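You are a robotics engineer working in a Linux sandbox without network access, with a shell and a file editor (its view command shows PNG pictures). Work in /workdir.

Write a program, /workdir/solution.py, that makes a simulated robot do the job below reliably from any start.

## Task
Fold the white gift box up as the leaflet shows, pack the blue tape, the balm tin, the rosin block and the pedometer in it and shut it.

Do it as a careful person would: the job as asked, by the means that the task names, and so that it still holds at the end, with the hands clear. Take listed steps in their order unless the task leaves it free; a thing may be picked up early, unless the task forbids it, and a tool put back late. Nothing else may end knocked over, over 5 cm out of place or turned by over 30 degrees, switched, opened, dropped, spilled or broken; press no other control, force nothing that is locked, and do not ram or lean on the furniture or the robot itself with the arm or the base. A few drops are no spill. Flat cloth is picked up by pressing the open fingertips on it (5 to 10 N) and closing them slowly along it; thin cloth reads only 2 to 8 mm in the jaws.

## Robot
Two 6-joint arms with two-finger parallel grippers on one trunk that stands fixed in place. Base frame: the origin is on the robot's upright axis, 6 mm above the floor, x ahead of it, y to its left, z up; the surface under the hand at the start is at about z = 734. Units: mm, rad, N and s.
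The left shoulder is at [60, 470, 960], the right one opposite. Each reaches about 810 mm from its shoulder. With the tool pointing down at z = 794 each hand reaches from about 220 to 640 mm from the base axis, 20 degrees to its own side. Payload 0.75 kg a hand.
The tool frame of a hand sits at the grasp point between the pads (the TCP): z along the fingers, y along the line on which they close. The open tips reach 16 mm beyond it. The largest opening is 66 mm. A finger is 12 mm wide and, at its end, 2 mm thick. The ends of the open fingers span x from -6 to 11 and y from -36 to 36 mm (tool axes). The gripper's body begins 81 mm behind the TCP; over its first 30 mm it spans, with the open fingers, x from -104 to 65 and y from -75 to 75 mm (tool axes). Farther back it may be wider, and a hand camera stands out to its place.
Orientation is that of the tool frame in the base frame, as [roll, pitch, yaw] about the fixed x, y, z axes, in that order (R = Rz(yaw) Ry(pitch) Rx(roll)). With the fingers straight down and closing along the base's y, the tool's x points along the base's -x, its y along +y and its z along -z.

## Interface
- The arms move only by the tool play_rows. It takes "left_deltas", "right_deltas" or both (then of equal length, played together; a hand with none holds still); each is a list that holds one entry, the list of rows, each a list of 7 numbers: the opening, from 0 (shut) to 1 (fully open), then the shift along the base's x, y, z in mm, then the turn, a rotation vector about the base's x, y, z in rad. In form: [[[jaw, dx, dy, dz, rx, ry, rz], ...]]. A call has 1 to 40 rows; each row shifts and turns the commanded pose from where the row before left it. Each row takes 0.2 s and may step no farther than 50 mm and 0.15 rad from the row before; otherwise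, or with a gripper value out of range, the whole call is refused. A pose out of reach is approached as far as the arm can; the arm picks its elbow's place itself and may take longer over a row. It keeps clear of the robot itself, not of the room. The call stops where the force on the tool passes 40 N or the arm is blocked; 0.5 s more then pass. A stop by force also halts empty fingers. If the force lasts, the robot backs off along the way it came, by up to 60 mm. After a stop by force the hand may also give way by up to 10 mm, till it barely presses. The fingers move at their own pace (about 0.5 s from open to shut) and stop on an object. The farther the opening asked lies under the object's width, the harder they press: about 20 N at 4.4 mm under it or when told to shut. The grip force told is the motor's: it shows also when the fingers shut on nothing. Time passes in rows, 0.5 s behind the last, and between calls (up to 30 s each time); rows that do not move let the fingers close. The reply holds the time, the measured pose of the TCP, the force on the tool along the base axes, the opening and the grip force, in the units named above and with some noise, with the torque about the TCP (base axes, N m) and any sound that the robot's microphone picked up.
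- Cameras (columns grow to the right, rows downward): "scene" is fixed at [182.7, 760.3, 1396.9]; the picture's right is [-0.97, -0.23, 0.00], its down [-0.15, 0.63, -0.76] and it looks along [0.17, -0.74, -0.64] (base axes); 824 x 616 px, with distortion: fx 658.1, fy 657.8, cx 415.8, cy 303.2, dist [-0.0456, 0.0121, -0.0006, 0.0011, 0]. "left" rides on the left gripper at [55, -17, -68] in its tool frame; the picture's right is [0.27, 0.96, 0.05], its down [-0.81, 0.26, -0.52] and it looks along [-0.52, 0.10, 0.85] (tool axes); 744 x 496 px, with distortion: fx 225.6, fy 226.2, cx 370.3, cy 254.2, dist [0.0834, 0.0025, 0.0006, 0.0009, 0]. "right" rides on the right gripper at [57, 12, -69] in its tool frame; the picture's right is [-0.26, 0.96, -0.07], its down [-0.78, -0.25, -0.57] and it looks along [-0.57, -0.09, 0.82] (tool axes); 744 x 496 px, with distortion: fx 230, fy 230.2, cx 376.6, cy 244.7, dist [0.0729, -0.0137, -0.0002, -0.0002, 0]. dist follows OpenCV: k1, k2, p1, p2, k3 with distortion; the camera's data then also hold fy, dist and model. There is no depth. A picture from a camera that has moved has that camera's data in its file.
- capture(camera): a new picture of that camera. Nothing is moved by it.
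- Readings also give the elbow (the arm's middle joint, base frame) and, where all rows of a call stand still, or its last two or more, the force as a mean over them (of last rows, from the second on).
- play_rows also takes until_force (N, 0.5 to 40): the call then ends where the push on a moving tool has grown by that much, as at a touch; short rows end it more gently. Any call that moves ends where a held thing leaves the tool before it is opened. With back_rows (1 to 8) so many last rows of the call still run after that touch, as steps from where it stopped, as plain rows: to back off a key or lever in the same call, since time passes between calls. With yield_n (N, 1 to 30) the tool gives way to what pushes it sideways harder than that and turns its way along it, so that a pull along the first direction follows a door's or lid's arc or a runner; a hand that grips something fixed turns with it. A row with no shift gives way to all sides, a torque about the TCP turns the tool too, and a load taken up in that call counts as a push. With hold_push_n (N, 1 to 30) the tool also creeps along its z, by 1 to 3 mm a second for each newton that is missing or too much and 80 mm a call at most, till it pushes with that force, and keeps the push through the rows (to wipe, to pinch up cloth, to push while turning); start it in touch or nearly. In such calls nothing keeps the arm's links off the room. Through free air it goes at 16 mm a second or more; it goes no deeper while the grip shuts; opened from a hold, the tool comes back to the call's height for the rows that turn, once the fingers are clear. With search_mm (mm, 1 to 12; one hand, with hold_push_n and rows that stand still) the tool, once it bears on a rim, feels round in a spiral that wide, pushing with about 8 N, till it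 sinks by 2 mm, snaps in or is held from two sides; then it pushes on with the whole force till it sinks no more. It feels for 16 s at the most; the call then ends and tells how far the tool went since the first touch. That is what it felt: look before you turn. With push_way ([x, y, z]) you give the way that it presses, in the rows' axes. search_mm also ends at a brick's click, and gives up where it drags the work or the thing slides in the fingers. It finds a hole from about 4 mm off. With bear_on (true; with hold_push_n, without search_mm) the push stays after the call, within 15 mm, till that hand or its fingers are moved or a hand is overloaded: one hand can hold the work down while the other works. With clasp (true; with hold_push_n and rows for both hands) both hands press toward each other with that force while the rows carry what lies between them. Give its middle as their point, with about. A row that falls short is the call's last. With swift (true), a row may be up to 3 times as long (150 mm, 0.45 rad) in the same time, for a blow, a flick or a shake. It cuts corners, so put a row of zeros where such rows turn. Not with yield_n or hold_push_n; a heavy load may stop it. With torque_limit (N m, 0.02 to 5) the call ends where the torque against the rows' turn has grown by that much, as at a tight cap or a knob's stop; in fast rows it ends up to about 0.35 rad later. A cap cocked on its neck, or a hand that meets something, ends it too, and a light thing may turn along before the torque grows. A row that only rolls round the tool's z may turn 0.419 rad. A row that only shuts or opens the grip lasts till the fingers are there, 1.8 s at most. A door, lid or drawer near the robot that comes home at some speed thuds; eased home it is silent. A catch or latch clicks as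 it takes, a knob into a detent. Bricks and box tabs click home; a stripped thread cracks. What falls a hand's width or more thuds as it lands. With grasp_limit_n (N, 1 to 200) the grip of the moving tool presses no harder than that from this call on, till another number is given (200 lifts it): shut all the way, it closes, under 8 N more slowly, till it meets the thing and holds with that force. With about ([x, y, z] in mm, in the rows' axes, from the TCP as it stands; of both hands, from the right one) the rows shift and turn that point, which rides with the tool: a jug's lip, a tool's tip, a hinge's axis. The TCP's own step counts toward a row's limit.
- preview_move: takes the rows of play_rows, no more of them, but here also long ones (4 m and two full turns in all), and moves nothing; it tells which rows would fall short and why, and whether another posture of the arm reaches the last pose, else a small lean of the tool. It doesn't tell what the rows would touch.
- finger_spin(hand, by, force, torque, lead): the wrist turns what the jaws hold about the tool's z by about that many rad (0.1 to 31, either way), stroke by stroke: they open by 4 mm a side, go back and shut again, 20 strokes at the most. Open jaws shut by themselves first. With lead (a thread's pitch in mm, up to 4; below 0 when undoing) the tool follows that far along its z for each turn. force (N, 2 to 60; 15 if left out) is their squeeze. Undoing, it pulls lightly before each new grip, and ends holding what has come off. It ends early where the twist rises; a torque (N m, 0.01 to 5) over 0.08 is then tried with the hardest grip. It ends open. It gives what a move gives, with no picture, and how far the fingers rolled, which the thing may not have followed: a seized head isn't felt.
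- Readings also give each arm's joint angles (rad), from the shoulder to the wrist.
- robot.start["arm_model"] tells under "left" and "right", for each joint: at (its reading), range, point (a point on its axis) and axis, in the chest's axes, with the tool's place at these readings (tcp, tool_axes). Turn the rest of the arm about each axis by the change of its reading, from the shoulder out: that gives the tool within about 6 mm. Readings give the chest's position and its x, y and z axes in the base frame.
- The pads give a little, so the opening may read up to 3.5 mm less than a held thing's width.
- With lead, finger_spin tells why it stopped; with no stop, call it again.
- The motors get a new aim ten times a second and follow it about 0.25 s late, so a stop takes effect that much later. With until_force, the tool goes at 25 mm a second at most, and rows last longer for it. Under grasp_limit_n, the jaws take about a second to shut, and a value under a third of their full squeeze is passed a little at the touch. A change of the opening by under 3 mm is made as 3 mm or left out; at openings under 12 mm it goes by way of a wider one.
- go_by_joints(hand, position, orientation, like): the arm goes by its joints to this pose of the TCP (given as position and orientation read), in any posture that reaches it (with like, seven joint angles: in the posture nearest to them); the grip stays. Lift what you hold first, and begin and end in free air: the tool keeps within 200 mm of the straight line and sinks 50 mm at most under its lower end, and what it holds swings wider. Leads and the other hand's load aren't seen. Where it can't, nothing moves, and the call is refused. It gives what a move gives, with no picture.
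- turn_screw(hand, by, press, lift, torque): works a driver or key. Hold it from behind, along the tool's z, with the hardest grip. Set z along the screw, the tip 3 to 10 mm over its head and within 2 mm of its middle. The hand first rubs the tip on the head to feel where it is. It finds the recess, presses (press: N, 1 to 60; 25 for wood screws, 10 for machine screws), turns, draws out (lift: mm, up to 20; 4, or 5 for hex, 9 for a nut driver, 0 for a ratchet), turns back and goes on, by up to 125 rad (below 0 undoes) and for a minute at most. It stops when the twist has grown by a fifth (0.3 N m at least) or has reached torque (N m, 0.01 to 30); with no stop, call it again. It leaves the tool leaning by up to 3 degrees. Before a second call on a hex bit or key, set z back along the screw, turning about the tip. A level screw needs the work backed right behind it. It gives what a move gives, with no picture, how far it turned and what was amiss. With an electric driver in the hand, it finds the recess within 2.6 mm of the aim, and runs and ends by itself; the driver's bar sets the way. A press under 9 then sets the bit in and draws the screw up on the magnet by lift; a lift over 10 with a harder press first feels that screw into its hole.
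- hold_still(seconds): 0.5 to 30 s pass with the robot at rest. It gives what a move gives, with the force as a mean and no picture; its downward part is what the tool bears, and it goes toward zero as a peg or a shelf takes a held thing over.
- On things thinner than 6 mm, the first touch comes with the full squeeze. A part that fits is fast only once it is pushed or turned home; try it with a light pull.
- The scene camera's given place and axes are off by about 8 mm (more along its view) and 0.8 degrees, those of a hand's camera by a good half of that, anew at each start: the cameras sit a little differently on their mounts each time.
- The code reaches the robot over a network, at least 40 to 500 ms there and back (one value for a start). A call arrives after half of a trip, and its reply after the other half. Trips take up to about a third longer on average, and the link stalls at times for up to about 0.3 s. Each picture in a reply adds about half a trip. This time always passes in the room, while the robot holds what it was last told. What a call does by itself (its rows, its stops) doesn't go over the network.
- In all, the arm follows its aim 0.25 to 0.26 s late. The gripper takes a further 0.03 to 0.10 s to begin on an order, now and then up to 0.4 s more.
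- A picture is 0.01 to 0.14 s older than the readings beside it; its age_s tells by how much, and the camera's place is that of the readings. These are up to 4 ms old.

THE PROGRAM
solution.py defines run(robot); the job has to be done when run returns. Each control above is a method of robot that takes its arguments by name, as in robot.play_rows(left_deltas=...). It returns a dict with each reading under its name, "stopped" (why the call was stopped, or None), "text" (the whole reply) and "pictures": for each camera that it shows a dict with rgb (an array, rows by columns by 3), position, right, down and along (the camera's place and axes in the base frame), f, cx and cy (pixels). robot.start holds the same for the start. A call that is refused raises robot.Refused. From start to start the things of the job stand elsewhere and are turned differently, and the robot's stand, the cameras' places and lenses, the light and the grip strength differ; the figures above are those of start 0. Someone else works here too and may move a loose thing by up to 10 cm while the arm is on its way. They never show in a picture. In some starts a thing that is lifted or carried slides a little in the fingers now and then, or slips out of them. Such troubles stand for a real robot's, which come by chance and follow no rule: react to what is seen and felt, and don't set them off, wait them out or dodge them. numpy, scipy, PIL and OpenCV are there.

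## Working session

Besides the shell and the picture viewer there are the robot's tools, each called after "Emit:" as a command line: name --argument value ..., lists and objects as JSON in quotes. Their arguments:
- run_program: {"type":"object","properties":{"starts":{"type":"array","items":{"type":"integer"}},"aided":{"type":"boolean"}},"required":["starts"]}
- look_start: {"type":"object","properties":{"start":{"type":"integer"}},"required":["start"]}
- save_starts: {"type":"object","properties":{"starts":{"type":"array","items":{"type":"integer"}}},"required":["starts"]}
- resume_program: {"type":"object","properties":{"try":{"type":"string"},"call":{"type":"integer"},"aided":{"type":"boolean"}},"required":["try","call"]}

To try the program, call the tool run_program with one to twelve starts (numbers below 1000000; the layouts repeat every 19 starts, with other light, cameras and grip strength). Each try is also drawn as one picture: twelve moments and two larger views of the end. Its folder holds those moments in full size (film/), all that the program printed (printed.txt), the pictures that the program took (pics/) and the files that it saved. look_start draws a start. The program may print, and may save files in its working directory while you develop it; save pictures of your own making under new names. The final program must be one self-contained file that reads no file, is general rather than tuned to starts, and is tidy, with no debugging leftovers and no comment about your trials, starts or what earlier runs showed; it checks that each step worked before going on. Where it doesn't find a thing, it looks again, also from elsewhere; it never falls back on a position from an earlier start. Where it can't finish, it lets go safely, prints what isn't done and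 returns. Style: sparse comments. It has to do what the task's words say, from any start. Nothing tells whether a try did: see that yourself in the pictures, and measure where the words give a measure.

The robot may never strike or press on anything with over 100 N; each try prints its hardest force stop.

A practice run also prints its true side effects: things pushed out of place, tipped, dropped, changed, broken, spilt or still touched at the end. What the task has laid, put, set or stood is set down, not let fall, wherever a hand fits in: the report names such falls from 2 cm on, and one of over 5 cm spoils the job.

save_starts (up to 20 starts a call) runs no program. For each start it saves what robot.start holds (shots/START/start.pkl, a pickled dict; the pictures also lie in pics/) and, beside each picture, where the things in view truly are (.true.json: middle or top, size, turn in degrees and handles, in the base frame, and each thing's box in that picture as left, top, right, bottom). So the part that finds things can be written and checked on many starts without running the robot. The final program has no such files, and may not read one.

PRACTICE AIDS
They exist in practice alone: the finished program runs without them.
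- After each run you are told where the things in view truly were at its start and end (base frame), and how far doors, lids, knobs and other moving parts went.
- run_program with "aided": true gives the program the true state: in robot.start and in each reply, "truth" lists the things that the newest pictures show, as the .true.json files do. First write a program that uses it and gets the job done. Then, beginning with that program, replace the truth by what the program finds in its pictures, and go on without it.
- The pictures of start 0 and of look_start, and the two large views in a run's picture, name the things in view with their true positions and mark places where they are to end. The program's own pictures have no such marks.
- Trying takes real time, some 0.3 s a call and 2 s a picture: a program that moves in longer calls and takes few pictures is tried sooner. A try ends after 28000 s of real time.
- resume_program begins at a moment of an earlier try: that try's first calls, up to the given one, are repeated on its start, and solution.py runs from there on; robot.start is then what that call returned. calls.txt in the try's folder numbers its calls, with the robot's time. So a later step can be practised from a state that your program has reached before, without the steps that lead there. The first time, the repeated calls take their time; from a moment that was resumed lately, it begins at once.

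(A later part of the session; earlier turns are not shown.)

```bash
cd /workdir && cat src/00_head.py src/10_arm.py src/30_box.py
```

```text
"""Fold a flat mailer box, pack four goods in it and shut it, with two soft arms."""
import re
from collections import namedtuple
from contextlib import contextmanager, suppress
from functools import partial
from itertools import groupby, product

import cv2
import numpy as np
from scipy import ndimage
from scipy.spatial import cKDTree
from scipy.spatial.distance import cdist
from scipy.spatial.transform import Rotation

X, Y, Z = np.eye(3)
HANDS = ("left", "right")
rad, deg = np.radians, np.degrees


class Failed(Exception):
    """A step could not be done."""


# ---------------------------------------------------------------- geometry

def vec(*v):
    return np.array(v, float)


def norm(v):
    return np.linalg.norm(v, axis=-1)


def unit(v):
    v = np.asarray(v, float)
    return v / np.maximum(norm(v), 1e-9)[..., None]


def rot(w):
    return cv2.Rodrigues(np.asarray(w, float))[0]


def rotvec(R):
    return Rotation.from_matrix(R).as_rotvec()


def pose(R=np.eye(3), p=(0, 0, 0)):
    T = np.eye(4)
    T[:3, :3], T[:3, 3] = R, p
    return T


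def shift(*p):
    return pose(p=p)


def twist(x):
    return pose(rot(x[:3]), x[3:6])


def untwist(T):
    return np.r_[rotvec(T[:3, :3]), T[:3, 3]]


def inv(T):
    return pose(T[:3, :3].T, -T[:3, :3].T @ T[:3, 3])


def apply(T, P):
    """Move points by one pose, or each by its own."""
    if T.ndim == 3:
        return np.einsum("nij,nj->ni", T[:, :3, :3], P) + T[:, :3, 3]
    return np.asarray(P, float) @ T[:3, :3].T + T[:3, 3]


def turn(point, axis, degrees):
    R = rot(np.asarray(axis, float) * rad(degrees))
    return pose(R, point - R @ point)


def level(x, y, z, yaw):
    return pose(rot(Z * yaw), (x, y, z))


def heading(T):
    return np.arctan2(T[1, 0], T[0, 0])


def blend(A, B, t):
    R = rot(rotvec(B[:3, :3] @ A[:3, :3].T) * t) @ A[:3, :3]
    return pose(R, A[:3, 3] + (B[:3, 3] - A[:3, 3]) * t)


def gap(A, B):
    return norm(B[:3, 3] - A[:3, 3]), norm(rotvec(B[:3, :3] @ A[:3, :3].T))


def tool(p, spin=0, lean=(0, 0)):
    """Fingertips at p, pointing down. The jaws close along y turned by spin degrees;
    the hand's body leans toward +x and +y by the two lean angles."""
    return pose(rot(rad([-lean[1], lean[0], 0])) @ rot(Z * rad(spin)) @ rot(Y * np.pi), p)


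# ---------------------------------------------------------------- arms

UPPER, FORE, HAND, BEND = 305.85, 300.0, 215.74, 0.19595
TIP = 16.0
OPEN = 66.0
FREE = np.zeros(6)
DEAD_BAND = vec(3, 19, 7, 2.5, 6, 4) * 1e-3
STIFFNESS = vec(300, 265, 227, 78, 37, 30)
SAG = vec(0, -3.4, -2.6, -3, -3, 0) * 1e-3


def lowest_corner(T):
    return np.r_[np.tanh(T[2, :2] * -8) * (6, 2), 0]


class Arm:
    """Kinematics, calibration and friction model of one arm. Poses are those of the fingertips."""

    busy = False

    def __init__(self, name, start):
        model = start["arm_model"][name]
        self.name = name
        self.side = 1 if name == "left" else -1
        self.shoulder = np.add(model["point"][1], start["chest position"])
        self.limits = np.array(model["range"])[[0, 1, 3, 4, 5, 6]] + [0.07, -0.07]
        self.limits[2], self.limits[4, 0] = (0.42, 2.62), 0.16
        self.offset = np.zeros(6)
        self.read(start)
        self.bracket = inv(self.fk(self.q)) @ camera_pose(start["pictures"][name])
        self.mount = np.zeros(6)
        self.jaw = self.width
        # How each joint lags its aim: by a dead band, by sag under weight, and by a drifting rest.
        self.servo = np.r_[DEAD_BAND, SAG, np.zeros(6)]
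        self.servo_cov = np.diag(np.r_[0.2 * DEAD_BAND, SAG * [0, 0.15, 0.4, 1, 1, 0], np.zeros(6)] ** 2)
        self.lose_aim()

    def read(self, reply):
        R = Rotation.from_euler("xyz", reply[self.name + "_orientation"]).as_matrix()
        self.q = self.ik(pose(R, reply[self.name + "_position"]) @ shift(0, 0, TIP))
        self.width = reply[self.name + "_width"]

    def lose_aim(self):
        self.goal, self.way, self.force, self.synced = self.q, np.zeros(6), FREE, False
        self.aim = self.fk(self.q + self.lag_terms(self.q) @ self.servo)

    def chain(self, q):
        A = rot(Z * q[0])
        elbow = self.shoulder + A @ rot(Y * (q[1] + BEND))[:, 2] * UPPER
        B = A @ rot(Y * (q[1] + q[2]))
        wrist = elbow + B[:, 2] * FORE
        C = B @ rot(Z * q[3])
        R = C @ rot(Y * q[4]) @ rot(Z * q[5])
        axes = np.array([Z, A[:, 1], A[:, 1], B[:, 2], C[:, 1], R[:, 2]])
        points = np.array([self.shoulder, self.shoulder, elbow, wrist, wrist, wrist])
        return pose(R, wrist + R[:, 2] * HAND), axes, points

    def fk(self, q):
        return self.chain(q)[0]

    def ik(self, T):
        w = T[:3, 3] - T[:3, 2] * HAND - self.shoulder
        d = min(norm(w), UPPER + FORE - 1e-3)
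        waist, slope = np.arctan2(w[1], w[0]), np.arccos(w[2] / norm(w))
        upper = slope - np.arccos((UPPER ** 2 + d * d - FORE ** 2) / (2 * UPPER * d)) - BEND
        fore = slope + np.arccos((FORE ** 2 + d * d - UPPER ** 2) / (2 * FORE * d))
        M = (rot(Z * waist) @ rot(Y * fore)).T @ T[:3, :3]
        return vec(waist, upper, fore - upper, np.arctan2(M[1, 2], M[0, 2]),
                   np.arccos(np.clip(M[2, 2], -1, 1)), np.arctan2(M[2, 1], -M[2, 0]))

    def joints(self, T):
        return self.ik(T) - self.offset

    def margin(self, q):
        return min((q - self.limits[:, 0]).min(), (self.limits[:, 1] - q).min())

    @property
    def rest(self):
        return tool((330, 300 * self.side, 1020), -30 * self.side)

    @property
    def gaze(self):
        """The middle of the camera's free view, between the fingertips and the picture's top, in tool-like axes."""
        _, y, z = inv(self.bracket)[:3, 3]
        return self.bracket @ pose(rot(X * (0.78 - np.arctan2(y, z)) / 2) @ rot(Z * -np.pi / 2))

    @property
    def at(self):
        return self.fk(self.q + self.offset)

    @property
    def target(self):
        return self.fk(self.goal + self.offset)

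    def lag_terms(self, q):
        T, axes, points = self.chain(q)
        weights = ((2, 7.8, (points[1] + 2 * points[2]) / 3), (3, 7.4, 0.4 * points[2] + 0.6 * points[3]),
                   (6, 7.0, apply(T, (-20, 0, -121))))
        load = sum((np.arange(6) < joints) * (axes * np.cross(middle - points, -Z * weight)).sum(1) / 1000
                   for joints, weight, middle in weights)
        return np.hstack([np.diag(self.way), np.diag(load), np.eye(6)])

    def strain(self, q, force):
        """How far the joints' goals lie beyond q when the fingertips exert this force and torque (N mm)."""
        T, axes, points = self.chain(q)
        return (np.c_[np.cross(axes, T[:3, 3] - points), axes] / 1000 / STIFFNESS[:, None]) @ force

    @property
    def push(self):
        """The force at the fingertips, from how far the joints are held back."""
        held = self.goal + self.strain(self.goal, self.force) - self.q
        return np.linalg.lstsq(self.strain(self.q, np.eye(6, 3)), held, rcond=None)[0]

    def learn_lag(self, moved):
        self.servo_cov[12:, 12:] += np.eye(6) * (0.0004 + 0.001 * min(moved, 0.5)) ** 2
        sliding = abs(self.way) > 0.99
        H = self.lag_terms(self.q)[sliding]
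        miss = (self.ik(self.aim) - self.q)[sliding] - H @ self.servo
        S = H @ self.servo_cov @ H.T + np.eye(len(H)) * 0.0025 ** 2
        gain = self.servo_cov @ H.T @ np.linalg.inv(S)
        self.servo += gain @ miss
        self.servo_cov -= gain @ H @ self.servo_cov

    def aims(self, q, force):
        """Aims that bring the joints to q; where a joint reverses, its dead band is taken up first."""
        old, new, before = self.goal + self.strain(self.goal, self.force), q + self.strain(q, force), self.way
        self.way = np.clip(before + (new - old) / 0.0004, -1, 1)
        reverses = (abs(self.way - before) * DEAD_BAND).max() > 0.009
        steps = [old, new] if reverses and abs(new - old).max() < 0.05 else [new]
        self.goal, self.force = q, force
        return [self.fk(s + self.lag_terms(s) @ self.servo) for s in steps]

    def row(self, T, jaw):
        A, B = self.aim @ shift(0, 0, -TIP), T @ shift(0, 0, -TIP)
        self.aim, self.jaw = T, jaw
        return np.r_[np.clip(jaw / OPEN, 0, 1), B[:3, 3] - A[:3, 3], rotvec(B[:3, :3] @ A[:3, :3].T)].tolist()

    def line(self, stops, step):
        """Samples along straight lines through stops: a pose, or with it a jaw and a force to exert."""
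        last, samples = (self.target, self.jaw, self.force), []
        for stop in stops:
            stop = stop if isinstance(stop, tuple) else (stop,)
            stop += (None, last[1], FREE)[len(stop):]
            stop = stop[0], stop[1], np.r_[stop[2], FREE][:6]
            mm, angle = gap(last[0], stop[0])
            n = int(max(mm / step, angle / min(0.1, step * 0.02), abs(stop[1] - last[1]) / step / 2,
                        norm((stop[2] - last[2])[:3]) / 4, 0.01) + 0.999)
            samples += [(self.joints(blend(last[0], stop[0], t)), last[1] + (stop[1] - last[1]) * t,
                         last[2] + (stop[2] - last[2]) * t) for t in np.arange(1, n + 1) / n]
            last = stop
        return samples

    def sweep(self, ways, jaw):
        samples = []
        for a, b in zip([self.goal] + ways, ways):
            n = int(max(abs(b - a).max() / 0.11, gap(self.fk(a), self.fk(b))[0] / 28) + 0.99)
            samples += [a + (b - a) * t for t in np.arange(1, n + 1) / max(n, 1)]
        samples = [self.goal] + samples + [ways[-1]]
        samples[-2] = 0.3 * samples[max(-3, -len(samples))] + 0.7 * ways[-1]
        return [(q, jaw, FREE) for q in samples[1:]]


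class Rig:
    """Plays joint paths on the robot."""

    def __init__(self, robot):
        self.robot = robot
        self.left, self.right = self.arms = [Arm(name, robot.start) for name in HANDS]
        self.sounds = []

    def play(self, paths, free=True, **options):
        for arm, path in paths.items():
            if min(arm.margin(q) for q, *_ in path) < min(0, arm.margin(arm.goal)) - 0.02:
                raise Failed(f"a pose is out of the {arm.name} arm's reach")
        began = {arm: arm.goal for arm in paths}
        ahead, last = [], {arm: arm.aim for arm in paths}
        for i in range(max(map(len, paths.values())) + 1):
            now = {arm: path[min(i, len(path) - 1)] for arm, path in paths.items()}
            aims = {arm: arm.aims(*now[arm][::2]) for arm in paths}
            for k in range(-max(map(len, aims.values())), 0):
                last = {arm: a[k] if len(a) >= -k else last[arm] for arm, a in aims.items()}
                ahead.append({arm: (last[arm], now[arm][1]) for arm in paths})
        while ahead:
            ahead = self.send(self.in_short_steps(ahead), options)
        for arm in paths:
            if free and arm.synced:
                arm.learn_lag(abs(arm.goal - began[arm]).max())

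    def move(self, arm, *stops, step=12, free=True, **options):
        self.play({arm: arm.line(stops, step)}, free, **options)

    def work(self, arm, *stops, step=3, **options):
        self.move(arm, *stops, step=step, free=False, **options)

    def swing(self, arm, ways, jaw):
        self.play({arm: arm.sweep(ways, jaw)}, arm.synced)
        if not arm.synced:
            self.sync(arm)

    def settle(self, arm, within=1.5):
        goal = arm.goal
        for _ in range(3):
            if gap(arm.at, arm.target)[0] < within:
                break
            arm.goal = np.where(abs(goal - arm.q) > 0.0015, arm.q, goal)
            self.play({arm: [(goal, arm.jaw, arm.force)]})

    def grip(self, arm, jaw, **options):
        """Shut the jaws at rest; open them with a slight rise, which keeps the robot's aim where it is."""
        q = arm.joints(shift(0, 0, 0.8) @ arm.target) if jaw > arm.jaw else arm.goal
        self.play({arm: [(arm.goal + (q - arm.goal) * t, jaw, arm.force) for t in (0.4, 0.7, 1)]}, False, **options)

    def sync(self, arm):
        self.anchor(arm)
        if arm.synced:
            arm.goal, arm.way = arm.q, np.zeros(6)

    def send(self, aims, options):
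        """Play aims and give back those still to do: card that snaps through in the jaws ends a call early."""
        rows = {arm.name + "_deltas": [[arm.row(*aim[arm]) for aim in aims[:40]]] for arm in aims[0]}
        reply = self.robot.play_rows(**rows, **options)
        for arm in self.arms:
            arm.read(reply)
        self.sounds += [line for line in reply["text"].splitlines() if "click" in line or "thud" in line]
        snapped = re.search(r"row (\d+) \((\w+) hand\): the held thing left", reply["text"])
        if snapped:
            rest = [{**{arm: (arm.aim, arm.jaw) for arm in self.arms}, **aim} for aim in aims[int(snapped[1]) - 1:]]
            for arm in self.arms:
                arm.aim, arm.synced = arm.fk(arm.q), False
            self.anchor(self.arms[HANDS.index(snapped[2])])
            return [{a: (blend(a.aim, T, t), jaw) for a, (T, jaw) in rest[0].items()} for t in (0.4, 0.7)] + rest
        if reply["stopped"]:
            for arm in self.arms:
                arm.lose_aim()
            raise Failed(f"a move was cut short ({reply['stopped']})")
        for arm in self.arms:
            if f"{arm.name} hand out of reach" in reply["text"]:
                arm.aim, arm.synced = arm.fk(arm.q + arm.lag_terms(arm.q) @ arm.servo), False
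        return aims[40:]

    def anchor(self, arm):
        """Rows are relative, so give the robot one absolute aim. It refuses close to the other hand."""
        T = arm.aim @ shift(0, 0, -TIP)
        angles = Rotation.from_matrix(T[:3, :3]).as_euler("xyz")
        try:
            arm.read(self.robot.go_by_joints(hand=arm.name, position=T[:3, 3].tolist(), orientation=angles.tolist()))
            arm.synced = True
        except self.robot.Refused:
            arm.synced = False

    def in_short_steps(self, aims):
        steps, last = [], {arm: arm.aim for arm in self.arms}
        for aim in aims:
            n = int(max((gap(last[arm], T) / vec(42, 0.145)).max() for arm, (T, _) in aim.items())) + 1
            steps += [{arm: (blend(last[arm], T, (i + 1) / n), jaw) for arm, (T, jaw) in aim.items()} for i in range(n)]
            last = {arm: T for arm, (T, _) in aim.items()}
        return steps

    def dwell(self, seconds):
        self.robot.hold_still(seconds=seconds)


# ---------------------------------------------------------------- the box

# Box frame: origin in the middle of the floor panel, y toward the lid. Outlines are given for x > 0.
CARD = 3.0
HALF_OUTLINE = [
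    (0, -187.3), (27.2, -187.3), (29.2, -190.4), (60.4, -190.4), (62.4, -187.3), (75.9, -187.3), (78.8, -141.5),
    (78.8, -134.5), (84.6, -134.5), (84.6, -143.2), (117.8, -143.2), (127.8, -122.7), (127.8, -83), (129.6, -83),
    (129.6, 83), (127.8, 83), (127.8, 118.8), (117.6, 138.9), (84.7, 138.9), (84.7, 135), (77.7, 135),
    (77.7, 140.9), (86.3, 143.1), (97.6, 151.7), (108.2, 167.8), (117.1, 184.7), (117.1, 275.8), (78, 291.2),
    (77.8, 298), (72.3, 298), (60.6, 337.7), (0, 337.7)]
HALF_SLOT = [(26.6, -82), (26.6, -77.8), (63, -77.8), (63, -82), (26.6, -82)]

# Panel: its parent, a point on its crease, the way it lies from there, and its outline.
PANELS = {"floor": (None, (0, 0), (0, 1), [(81.5, -86.6), (81.5, 86.6)]),
          "front": ("floor", (0, -86.6), (0, -1), [(83, -134.6), (83, -86.6)]),
          "top": ("front", (0, -134.6), (0, -1), [(78.8, -141.5), (78.8, -134.6)]),
          "inner": ("top", (0, -141.5), (0, -1), [(75.9, -187.3), (78.8, -141.5)]),
          "back": ("floor", (0, 86.6), (0, 1), [(81.5, 86.6), (81.5, 134.4)]),
          "lid": ("back", (0, 134.4), (0, 1), [(77.6, 134.4), (77.6, 297.5)]),
          "flap": ("lid", (0, 297.5), (0, 1), [(72.3, 297.5), (60.6, 337.7)])}
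for *_, half in PANELS.values():
    half += [(-x, y) for x, y in half[::-1]]
for hand, s in zip(HANDS, (-1, 1)):
    for name, parent, (x, y), (u, v), outline in (
            ("side", "floor", (81.5, 0), (1, 0), [(81.5, -83), (129.6, -83), (129.6, 83), (81.5, 83)]),
            ("front ear", hand + " side", (106, -83.1), (0, -1), [(84.6, -83)] + HALF_OUTLINE[9:13]),
            ("back ear", hand + " side", (106, 83.2), (0, 1), HALF_OUTLINE[15:19] + [(84.7, 83)]),
            ("wing", "lid", (77.6, 230), (1, 0), HALF_OUTLINE[21:28])):
        PANELS[f"{hand} {name}"] = parent, (s * x, y), (s * u, v), [(s * x, y) for x, y in outline[::s]]


def grid(outline):
    outline = np.array(outline, float)
    rim = np.vstack([np.linspace(a, b, int(norm(b - a) / 14) + 2) for a, b in zip(outline, np.roll(outline, 1, 0))])
    rings = np.linspace(0, 1, int(np.ptp(outline, axis=0).min() / 30) + 2)[1:]
    return np.insert(np.vstack([rim.mean(0) + (rim - rim.mean(0)) * k for k in rings]), 2, 0, 1)


GRIDS = {name: grid(panel[3]) for name, panel in PANELS.items()}


def crease(name):
    """Frame on a panel's crease in the flat blank: x points away from the panel, z up."""
    _, point, way, _ = PANELS[name]
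    return level(*point, 0, np.arctan2(-way[1], -way[0]))


class Box:
    """Where the box is and how far each crease is folded, in degrees."""

    def __init__(self, place, angles=None):
        self.place = place
        self.angles = dict(angles or dict.fromkeys(PANELS, 0.0))

    def frame(self, name):
        """Takes a panel's points from the flat blank to where they are now."""
        parent, point, way, _ = PANELS[name]
        if parent is None:
            return self.place
        return self.frame(parent) @ turn(vec(*point, 0), (way[1], -way[0], 0), self.angles[name])

    def folded(self, **angles):
        return Box(self.place, {**self.angles, **angles})

    def crease(self, name):
        return self.frame(PANELS[name][0]) @ crease(name)

    def balls(self, names=PANELS):
        P = np.vstack([apply(self.frame(name), GRIDS[name]) for name in names])
        return np.c_[P, np.full(len(P), 3.0)]


def blank_edges():
    lines = [np.insert(np.array(line, float), 2, CARD / 2, 1) for line in (HALF_OUTLINE, HALF_SLOT)]
    lines += [line[::-1] * [-1, 1, 1] for line in lines]
    P, along = edge_points([(a, b) for line in lines for a, b in zip(line, line[1:]) if norm(b - a) > 9], 2.5)
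    return P, along, np.cross(along, Z)


BLANK = blank_edges()


def search_blank(view, camera, z, yaws, near=None):
    """The place on the plane at height z where the picture's edges best match the flat blank."""
    cell, half = 4.0, 90
    xs, ys = np.meshgrid(np.arange(0, 900, cell), np.arange(-700, 900, cell), indexing="ij")
    top = sample(view.red, view.project(apply(inv(camera), np.stack([xs, ys, xs * 0 + z], -1))))
    top = np.log(np.where(top > 40, top, np.nan))
    slope = np.nan_to_num(np.stack(np.gradient(top), -1))
    slope = cv2.GaussianBlur((slope / np.hypot(norm(slope), 0.12)[..., None]).astype(np.float32), (0, 0), 2)
    slope = cv2.copyMakeBorder(slope, half, half, half, half, cv2.BORDER_CONSTANT)
    allowed = True if near is None else np.hypot(xs - near[0], ys - near[1]) < 130
    best = []
    for yaw in yaws:
        R = rot(Z * yaw)
        shape = np.zeros((2 * half + 1, 2 * half + 1, 2), np.float32)
        i, j = np.round(BLANK[0] @ R.T / cell).astype(int).T[:2] + half
        np.add.at(shape, (i, j), -(BLANK[2] @ R.T)[:, :2])
        score = cv2.matchTemplate(slope, shape, cv2.TM_CCORR) * allowed
        k = score.argmax()
        best.append((score.flat[k], xs.flat[k], ys.flat[k], z, yaw))
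    return level(*max(best)[1:])


def fit_blank(view, T, reaches=(20, 14, 9, 6, 4, 3, 2)):
    """The flat blank's pose in the camera and the weights of that fit, or None where it does not match."""
    T, weights, ok = fit_edges(view, view.red, T, BLANK, reaches, vec(0.05, 0.05, 0.05, 20, 20, 20), darkest=35)
    if ok.sum() < 200:
        return None
    uv = view.project(apply(T, BLANK[0]))
    lit = sample(cv2.erode(view.red, np.ones((7, 7))), uv) > 45
    return (T, weights) if (ok & lit).sum() > 0.6 * lit.sum() else None
```

```bash
cd /workdir && cat src/44_track.py src/45_room.py src/50_eyes.py
```

```text
# ---------------------------------------------------------------- tracking the box

def panel_edges():
    """Points around every panel, the ways along and out of it there, its number, and which lie on cut edges."""
    outlines = [np.insert(np.array(panel[3], float), 2, 0, 1) for panel in PANELS.values()]
    parts = [edge_points(zip(outline, np.roll(outline, -1, 0)), 4) for outline in outlines]
    P, along = map(np.vstack, zip(*parts))
    number = np.repeat(np.arange(len(parts)), [len(points) for points, _ in parts])
    return P, along, np.cross(along, Z), number, cKDTree(BLANK[0]).query(P)[0] < 2.5


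*EDGES, PANEL_OF, CUT = panel_edges()
Match = namedtuple("Match", "camera cut found points normals pixels expected")


def edge_frames(box):
    return np.array([box.frame(name) for name in PANELS])[PANEL_OF]


def render(view, frames):
    """The box's mask, its outline's points on the panels, and which cut edges face the camera."""
    P, _, outward = EDGES
    rays = unit(P + np.einsum("nji,nj->ni", frames[:, :3, :3], frames[:, :3, 3] - view.eye))
    facing = -(rays * outward).sum(1)
    outline = P + np.outer(np.sign(facing * rays[:, 2]), Z * CARD / 2)
    uv, mask = np.int32(view.pixels(apply(frames, outline)) * 8), np.zeros(view.light.shape, np.uint8)
    for number in range(len(PANELS)):
        cv2.fillPoly(mask, [uv[PANEL_OF == number]], 1, shift=3)
    return mask, outline, CUT & (facing > 0.3)


class Tracker:
    """Fits the folding box to pictures, by its outline against the table and by the brown of its cut edges."""

    def __init__(self, views, table, prior, names=()):
        self.views, self.prior, self.names = views, prior, names
        for view in views:
            warmth = cv2.GaussianBlur((view.colour[..., 0] - view.colour[..., 2]) / (view.light + 40), (0, 0), 0.8)
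            view.brown = cv2.morphologyEx(warmth, cv2.MORPH_TOPHAT, np.ones((9, 9))) * (view.light > 50) * 30
            view.lines = cv2.GaussianBlur(np.clip(view.brown - 0.5, 0, 1), (0, 0), 1)
            view.card = (view.white & table.shows_in(view)).astype(np.float32) - view.table

    def score(self, box):
        frames = edge_frames(box)
        total = -sum(min(abs(box.angles[name] - self.prior.angles[name]) * 3, 80) for name in PANELS)
        for view in self.views:
            mask, _, brown = render(view, frames)
            uv = view.pixels(apply(frames[brown], EDGES[0][brown]))
            uv = uv[np.unique(np.round(uv / 2) @ (1, 1j), return_index=True)[1]]
            total += cv2.mean(view.card, mask)[0] * cv2.countNonZero(mask) + 15 * np.nansum(sample(view.lines, uv))
        return total

    def climb(self, box, steps):
        moves = np.vstack([np.zeros(3), np.eye(3), -np.eye(3)])
        for step in steps:
            box = max((Box(box.place @ level(x, y, 0, yaw / 200), box.angles) for x, y, yaw in step * moves), key=self.score)
        return box

    def sweep(self, box):
        """Try each named crease at all its angles, and the lid's two creases together."""
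        trials = [[{"top": t, name: t} if name == "inner" else {name: t} for t in range(-24 * ("side" not in name), 112, 3)]
                  for name in self.names if name != "top"]
        if "lid" in self.names:
            trials.insert(0, [{"back": back, "lid": lid} for back, lid in product(range(0, 91, 10), repeat=2)])
        for changes in trials:
            box = max((box.folded(**change) for change in [{}, *changes]), key=self.score)
        return box

    def search(self):
        for steps in ((8, 8, 4, 4, 4, 2, 2, 2), np.repeat((32, 16, 8, 4, 2), 5)):
            box = self.prior
            for _ in range(2):
                box = self.sweep(self.climb(box, steps))
            if box := self.refine(box, (6, 4, 3), 150, 0.8):
                return box

    def follow(self):
        return self.refine(self.prior, (16, 10, 6, 4, 3), 0, 0.5)

    def matches(self, camera, frames, reach):
        view = self.views[camera]
        mask, outline, brown = render(view, frames)
        M, k = inv(view.camera) @ frames, np.arange(-reach - 1, reach + 1.01, 0.5)
        for cut, P in enumerate((outline, EDGES[0])):
            uv, n = edge_normals(view, apply(M, P), *(apply(M, P + way) - apply(M, P) for way in EDGES[1:]))
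            line = uv[:, None] + n[:, None] * k[:, None]
            if cut:
                shows, strength = brown, sample(view.brown, line)[:, 2:-2]
            else:
                green, beyond = sample(view.green, line), sample(view.card, line[:, 2:-2] + 2.5 * n[:, None])
                strength = (green[:, 4:] - green[:, :-4]) * (green[:, :-4] < 0.6) * (beyond < -0.5) * 5
                shows = (sample(mask, uv + 2.5 * n) == 0) & (sample(view.light, line).min(1) > 45) & (abs(beyond[:, -1]) > 0.5)
            found, at, best = peaks(np.nan_to_num(strength), k[2:-2])
            found &= shows & (best > 1)
            yield Match(camera, cut, found, P[found], n[found], (uv + n * at[:, None])[found], shows.sum())

    def refine(self, box, reaches, least, share):
        """Fit the place and the angles. None unless so many outline points, and such a share of them, agree."""
        def posed(x):
            return Box(box.place @ level(*x[:2], 0, x[2]), {name: box.angles[name] + d for name, d in zip(PANELS, x[3:])})

        def misses(x):
            frames, flaws = edge_frames(posed(x)), x[3 + len(PANELS):].reshape(-1, 7)
            for match in matches:
                view, flaw = self.views[match.camera], flaws[match.camera]
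                uv = view.project(apply(twist(flaw) @ inv(view.camera) @ frames[match.found], match.points))
                yield ((uv - match.pixels) * match.normals).sum(1) + flaw[6] * (not match.cut)

        spread = np.r_[1, 1, 0.004, [2 if name in self.names else 0.5 for name in PANELS],
                       np.tile([0.0012] * 3 + [0.3] * 3 + [0.1], len(self.views))]
        x = np.zeros(len(spread))
        for reach in reaches:
            matches = [m for camera in range(len(self.views)) for m in self.matches(camera, edge_frames(posed(x)), reach)]
            x, *_ = solve(lambda x: np.concatenate(list(misses(x))), x, spread, max(reach / 5, 0.8), 2)
        agree, expected = np.sum([((abs(r) < 1.5).sum(), m.expected) for r, m in zip(misses(x), matches) if not m.cut], 0)
        self.q = agree, expected
        return posed(x) if agree >= max(least, share * (expected - 20)) else None


# ---------------------------------------------------------------- planning

# Balls (x, y, z, radius) that cover a hand and one finger, measured from the fingertips.
PALM = np.array([(x, y, -104, 17) for x in (-14, 14) for y in (-62, -31, 0, 31, 62)] + [
    (56, 0, -98, 20), (-86, 0, -133, 29), (-50, 0, -128, 24), (0, 0, -140, 36), (0, 0, -180, 34), (0, 0, -216, 40)], float)
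FINGER = np.array([(0, 2, -7, 6), (0, 5, -19, 9), (-9, 7, -34, 9), (9, 7, -34, 9), (-15, 11, -52, 12),
                   (15, 11, -52, 12), (-19, 15, -74, 15), (19, 15, -74, 15)], float)
TRUNK_X, TRUNK_Z = 180, 833


def balls(arm, q, jaw):
    T, _, points = arm.chain(q + arm.offset)
    finger = FINGER + (0, jaw / 2, 0, 0)
    hand = np.vstack([finger, finger * (1, -1, 1, 1), PALM])
    forearm = [np.r_[points[3] + (points[2] - points[3]) * t, 36] for t in (0.2, 0.4, 0.6, 0.8)]
    return np.vstack([np.c_[apply(T, hand[:, :3]), hand[:, 3]], forearm])


def clearance(A, B):
    return (cdist(A[:, :3], B[:, :3]) - A[:, 3:] - B[:, 3]).min() if len(B) else 999.0


def tight(room, wanted):
    """A cost that is 0 with the wanted room, 1 with none, and steep beyond."""
    return max(0, 1 - room / wanted) ** 2


def sum_below(terms, limit):
    total = 0
    for term in terms:
        total += term
        if total >= limit:
            break
    return total


def above(stop, height):
    return shift(0, 0, height) @ stop[0], stop[1]


class Option:
    """One way for an arm to do a stroke. path() gives its (pose, jaw, force) stops, and actions between them."""

    def __init__(self, arm, path, cost, step=4, avoid=(), upright=1.0, smooth=True):
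        self.arm, self.path, self.step, self.avoid = arm, path, step, avoid
        self.stops = [stop for stop in path() if not callable(stop)]
        self.q = np.array([arm.joints(stop[0]) for stop in self.stops])
        margin, turns = arm.margin(self.q), abs(np.diff(self.q, axis=0)).max(initial=0)
        self.cost = cost + tight(margin, 0.16) + 60 * max(0, -margin) + 4 * smooth * max(0, turns - 0.7) ** 2
        self.cost += max(0, abs(self.q[:, 3]).max() - 1.3) + upright * np.mean([1 + s[0][2, 2] for s in self.stops])


def options(arm, path, *choices, cost=lambda *choice: 0, **traits):
    return [Option(arm, partial(path, *choice), cost(*choice), **traits) for choice in product(*choices)]


class Planner(Rig):
    """Chooses postures and free paths that keep clear of the robot, the room and the box."""

    def __init__(self, robot):
        super().__init__(robot)
        self.box, self.ground, self.things = None, 750.0, np.zeros((0, 4))

    def other(self, arm):
        return self.arms[arm is self.left]

    def body(self, arm):
        return balls(arm, arm.q, arm.width)

    def room(self, B):
        trunk = np.maximum(B[:, 0] - TRUNK_X, B[:, 2] - TRUNK_Z) - B[:, 3]
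        table = (B[:, 2] - B[:, 3] - self.ground)[B[:, 3] > 15]
        bases = np.array([np.r_[arm.shoulder - Z * 90, 135] for arm in self.arms])
        return min(trunk.min(), table.min() + 8, clearance(B, self.things), clearance(B, bases))

    def rate(self, options, keep=30):
        """The best of the options, with the cost of nearness to the room added."""
        best = sorted(options, key=lambda o: o.cost)[:2 * keep]
        for option in best:
            option.balls = np.vstack([balls(option.arm, q, stop[1]) for q, stop in zip(option.q, option.stops)])
            option.cost += 2 * tight(self.room(option.balls), 16)
            option.cost += tight(clearance(option.balls[option.balls[:, 3] > 8], option.avoid), 16)
        return sorted(best, key=lambda o: o.cost)[:keep]

    def choose(self, *lists):
        choice, cost = self.weigh(*lists)
        if cost > 4:
            raise Failed("there is no room for the hands")
        return choice

    def route(self, arm, T, jaw):
        """Joint waypoints to T through free air, or None."""
        q, other = arm.joints(T), self.body(self.other(arm))
        card = self.box.balls() if self.box else np.zeros((0, 4))

        def room(q):
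            B = balls(arm, q, max(jaw, arm.jaw))
            return min(self.room(B), clearance(B, other), clearance(B, card), B[0, 2] - self.ground, 20)

        def over(T, height, back):
            away = unit((arm.shoulder - T[:3, 3]) * (0.3, 1, 0)) * back
            q = arm.joints(shift(*away[:2], max(0, self.ground + height - T[2, 3])) @ T)
            return np.clip(q, *arm.limits.T)

        if clearance(balls(arm, q, jaw), other) < 0:
            return None
        needed, best = min(room(arm.goal), room(q)) - 3, (-np.inf, None)
        for back, height in product((0, 50, 110, 170), (0, 70, 110, 160, 220, 290)):
            ways = [arm.goal, over(arm.target, height, back), over(T, height, back), q]
            free = min(room(a + (b - a) * t) for a, b in zip(ways, ways[1:])
                       for t in np.linspace(0, 1, int((abs(b - a) * (25, 25, 20, 8, 10, 5)).max()) + 2))
            best = max(best, (free, ways[1:]), key=lambda b: b[0])
            if free >= needed:
                break
        return best[1] if best[0] >= min(needed, 2) else None

    def goto(self, arm, T, jaw):
        other = self.other(arm)
        ways = self.route(arm, T, jaw)
        if not other.busy and (not ways or clearance(balls(arm, ways[-1], jaw), self.body(other)) < 25):
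            self.swing(other, self.route(other, other.rest, other.jaw) or [other.goal], other.jaw)
            ways = self.route(arm, T, jaw)
        if not ways:
            raise Failed(f"the {arm.name} hand has no free way")
        self.swing(arm, ways, jaw)

    def weigh(self, *lists):
        """The best option of one list, or the best pair from two lists for the two arms, and its cost."""
        cost, choice = np.inf, None
        for some in sorted(product(*map(self.rate, lists)), key=lambda some: sum(o.cost for o in some)):
            total = sum(o.cost for o in some)
            if total >= cost:
                break
            total += tight(clearance(some[0].balls, some[1].balls), 16) if len(some) > 1 else 0
            if total < cost:
                cost, choice = total, some
        return choice, cost

    def near(self, arm, T, short=0):
        """Go straight toward T in free air, and stop that short of it."""
        self.move(arm, blend(T, arm.target, short / max(gap(T, arm.target)[0], short, 1)))
        self.settle(arm)

    def leave(self, arm, height=60):
        self.work(arm, shift(0, 0, height) @ arm.target, step=12)
        self.release(arm)

    def release(self, arm):
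        arm.busy = False
        self.sync(arm)

    def park(self, arm):
        self.goto(arm, arm.rest, OPEN)



# ---------------------------------------------------------------- looking

SPINS = (0, -45, 45, -90, 90, -135, 135)
LEANS = [(0, 0), *product((20, 35, 50), (0, -50, 50))]


def leaning(arm, p, spin, lean, swing):
    """Fingertips at p, with the hand leaning toward its shoulder, or by the swing to one side of it."""
    x, y, _ = arm.shoulder - p
    return level(*p, np.arctan2(y, x) + rad(swing)) @ tool((0, 0, 0), 180 + spin - swing, (lean, 0))


def standing(arm, p, spin, lean):
    T = leaning(arm, p, spin, *lean)
    return T @ shift(*-lowest_corner(T)), 0


class Observer(Planner):
    """Calibrates the robot on the flat blank and keeps track of the box, the tray and the goods."""

    def __init__(self, robot):
        super().__init__(robot)
        self.survey, self.table, self.goods = Survey(self), None, all_goods()

    def picture(self, arm=None):
        name = arm.name if arm else "scene"
        return View(self.robot.capture(camera=name)["pictures"][name], arm)

    def look(self, arm):
        return self.survey.calibrated(self.picture(arm))

    def adopt_survey(self):
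        self.box, self.ground = Box(self.survey.box), self.survey.z - CARD / 2

    def overviews(self, arm):
        for y, spin in ((120, 30), (300, -30)):
            self.goto(arm, tool((340, y * arm.side, 1020), spin * arm.side), OPEN)
            yield self.picture(arm)

    def find_blank(self):
        def views():
            yield View(self.robot.start["pictures"]["scene"])
            yield View(self.robot.start["pictures"]["left"], self.left)
            for arm in self.arms:
                yield from self.overviews(arm)
                yield self.picture()

        for view in views():
            camera = self.survey.camera(view.arm)
            guess = search_blank(view, camera, self.survey.z, rad(np.arange(-180, 180, 4)))
            if found := fit_blank(view, inv(camera) @ guess):
                self.survey.new_place(camera @ found[0])
                self.survey.add(view, *found)
                return self.adopt_survey()
        raise Failed("the flat box was not found")

    def sight_blank(self, view):
        camera, box = self.survey.camera(view.arm), self.survey.box
        found = fit_blank(view, inv(camera) @ box)
        if not found:
            guess = search_blank(view, camera, self.survey.z, heading(box) + rad(np.arange(-30, 31, 3)), box[:2, 3])
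            found = fit_blank(view, inv(camera) @ guess)
        if found:
            self.survey.add(view, *found)
            self.adopt_survey()
        return bool(found)

    def viewpoints(self, arm, count):
        """Varied postures from which the hand's camera sees much of the blank."""
        rng, postures = np.random.default_rng(len(self.survey.sightings)), []
        for _ in range(3000):
            p = apply(self.survey.box, rng.uniform((-90, -260, 60), (50, 200, 170)))
            T = tool(p, rng.uniform(-180, 180), rng.uniform(-32, 32, 2))
            q, body = arm.joints(T), apply(T, (-20, 0, -110))
            rays = unit(apply(inv(T @ arm.bracket) @ self.survey.box, BLANK[0][::8]))
            seen = (abs(rays[:, 0]) < 1.3 * rays[:, 2]) & (abs(rays[:, 1] / rays[:, 2] + 0.45) < 0.5)
            if (arm.margin(q) > 0.12 and abs(q[3]) < 1.3 and seen.mean() > 0.45
                    and apply(inv(self.survey.box), body)[0] < 90 and self.room(balls(arm, q, OPEN)) > 35):
                postures.append(q)
        if len(postures) < count:
            raise Failed(f"the flat box is out of the {arm.name} hand's sight")
        postures = np.array(postures)
        chosen = [postures[norm(postures - np.median(postures, 0)).argmin()]]
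        while len(chosen) < count:
            chosen.append(postures[norm((postures[:, None] - chosen) * [3, 3, 2, 2, 1.5, 0.8]).min(1).argmax()])
        return [arm.fk(q + arm.offset) for q in chosen[:1] + sorted(chosen[1:], key=lambda q: q[5])]

    def touch(self, arm):
        """Lower the shut fingertips until they rest on the blank, which tells how long the fingers are."""
        def path(x, y, spin, lean):
            stop = standing(arm, apply(self.box.place, (x, y, CARD / 2)), spin, lean)
            return [above(stop, 70), stop]

        option, = self.choose(options(arm, path, (0, -40), (0, -50, 50, -110, 110, -160), (0,), LEANS))
        hover, (T, _) = option.stops
        self.goto(arm, *hover)
        self.near(arm, T, 18)
        for height in np.arange(12, -25, -4):
            before = arm.at[2, 3]
            self.work(arm, shift(0, 0, height) @ T, step=2)
            if before - arm.at[2, 3] < 1.5 and arm.at[2, 3] - arm.target[2, 3] > 3:
                self.survey.touches[arm] = arm.q
                self.survey.adjust()
                self.adopt_survey()
                return self.leave(arm, 90)
        raise Failed("the fingertips did not meet the card")

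    def calibrate(self, arm):
        views, seen = [], 0
        while seen < 5:
            if len(views) > 15:
                raise Failed(f"the {arm.name} hand's camera does not find the flat box")
            for T in self.viewpoints(arm, 6):
                self.goto(arm, T, OPEN)
                views.append(self.picture(arm))
                seen += self.sight_blank(views[-1])
        self.touch(arm)
        return views

    def map_table(self):
        views = [view for arm in self.arms for view in [*self.calibrate(arm), *self.overviews(arm)]]
        self.table = Table(map(self.survey.calibrated, views), self.box.place)
        self.things, self.tray = self.table.leaflet, self.table.tray
        if self.tray is None:
            raise Failed("the tray was not found")

    def watch(self, arm, place, distance, leans, spin=0, again=0):
        """Point the hand's camera at a place from a distance, turned another way each time it looks again."""
        def path(spin, lean):
            T = pose(rot(rad([-lean[1], lean[0], 0])) @ place[:3, :3], place[:3, 3]) @ tool((0, 0, 0), spin)
            return [(T @ shift(0, 0, -distance - 20 * again) @ inv(arm.gaze), OPEN)]

        spin += (0, 150, -60, -150)[again] * arm.side
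        option, = self.choose(options(arm, path, spin + vec(0, -20, 20, -45, 45), leans, upright=0,
                                      cost=lambda turned, lean: ((turned - spin) / 70) ** 2 + norm(vec(*lean) - leans[0]) / 80))
        self.goto(arm, *option.stops[0])

    def observe(self, names=()):
        """See where the box is and how far the named creases are folded."""
        for again in range(3):
            place = self.box.place
            with suppress(Failed):
                self.watch(self.right, place @ shift(0, 20, 20), 340, [*product((-18, -5), (-35, -25, -45))], 0, again)
                self.watch(self.left, place @ shift(0, 70, 50), 320, [*product((15, 0), (22, 10, 34))], 180, again)
            if box := Tracker([self.look(arm) for arm in self.arms], self.table, self.box, names).search():
                self.box = box
                return
        raise Failed("the box was lost from sight")

    def glance(self, arm):
        """Follow a small shift of the box."""
        if not (box := Tracker([self.look(arm)], self.table, self.box).follow()):
            raise Failed("the box has moved")
        self.box = box

    def views_of(self, place):
        for again in range(4):
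            with suppress(Failed):
                self.watch(self.right, place, 290, [*product((-10, 0, -25), (0, -15, -30))], 0, again)
                yield self.look(self.right)

    def find_tray(self):
        views = []
        for view in self.views_of(self.tray):
            views.append(view)
            if (tray := self.table.find_tray(views, self.tray)) is not None:
                self.tray = tray
                return
        raise Failed("the tray was not found")

    def find_goods(self, goods, *places):
        for place in places:
            for view in self.views_of(place):
                for good in goods:
                    good.place = good.find(view, self.ground + TRAY_FLOOR)
                goods = [good for good in goods if good.place is None]
                if not goods:
                    return
        raise Failed(f"the {goods[0].name} was not found")
```

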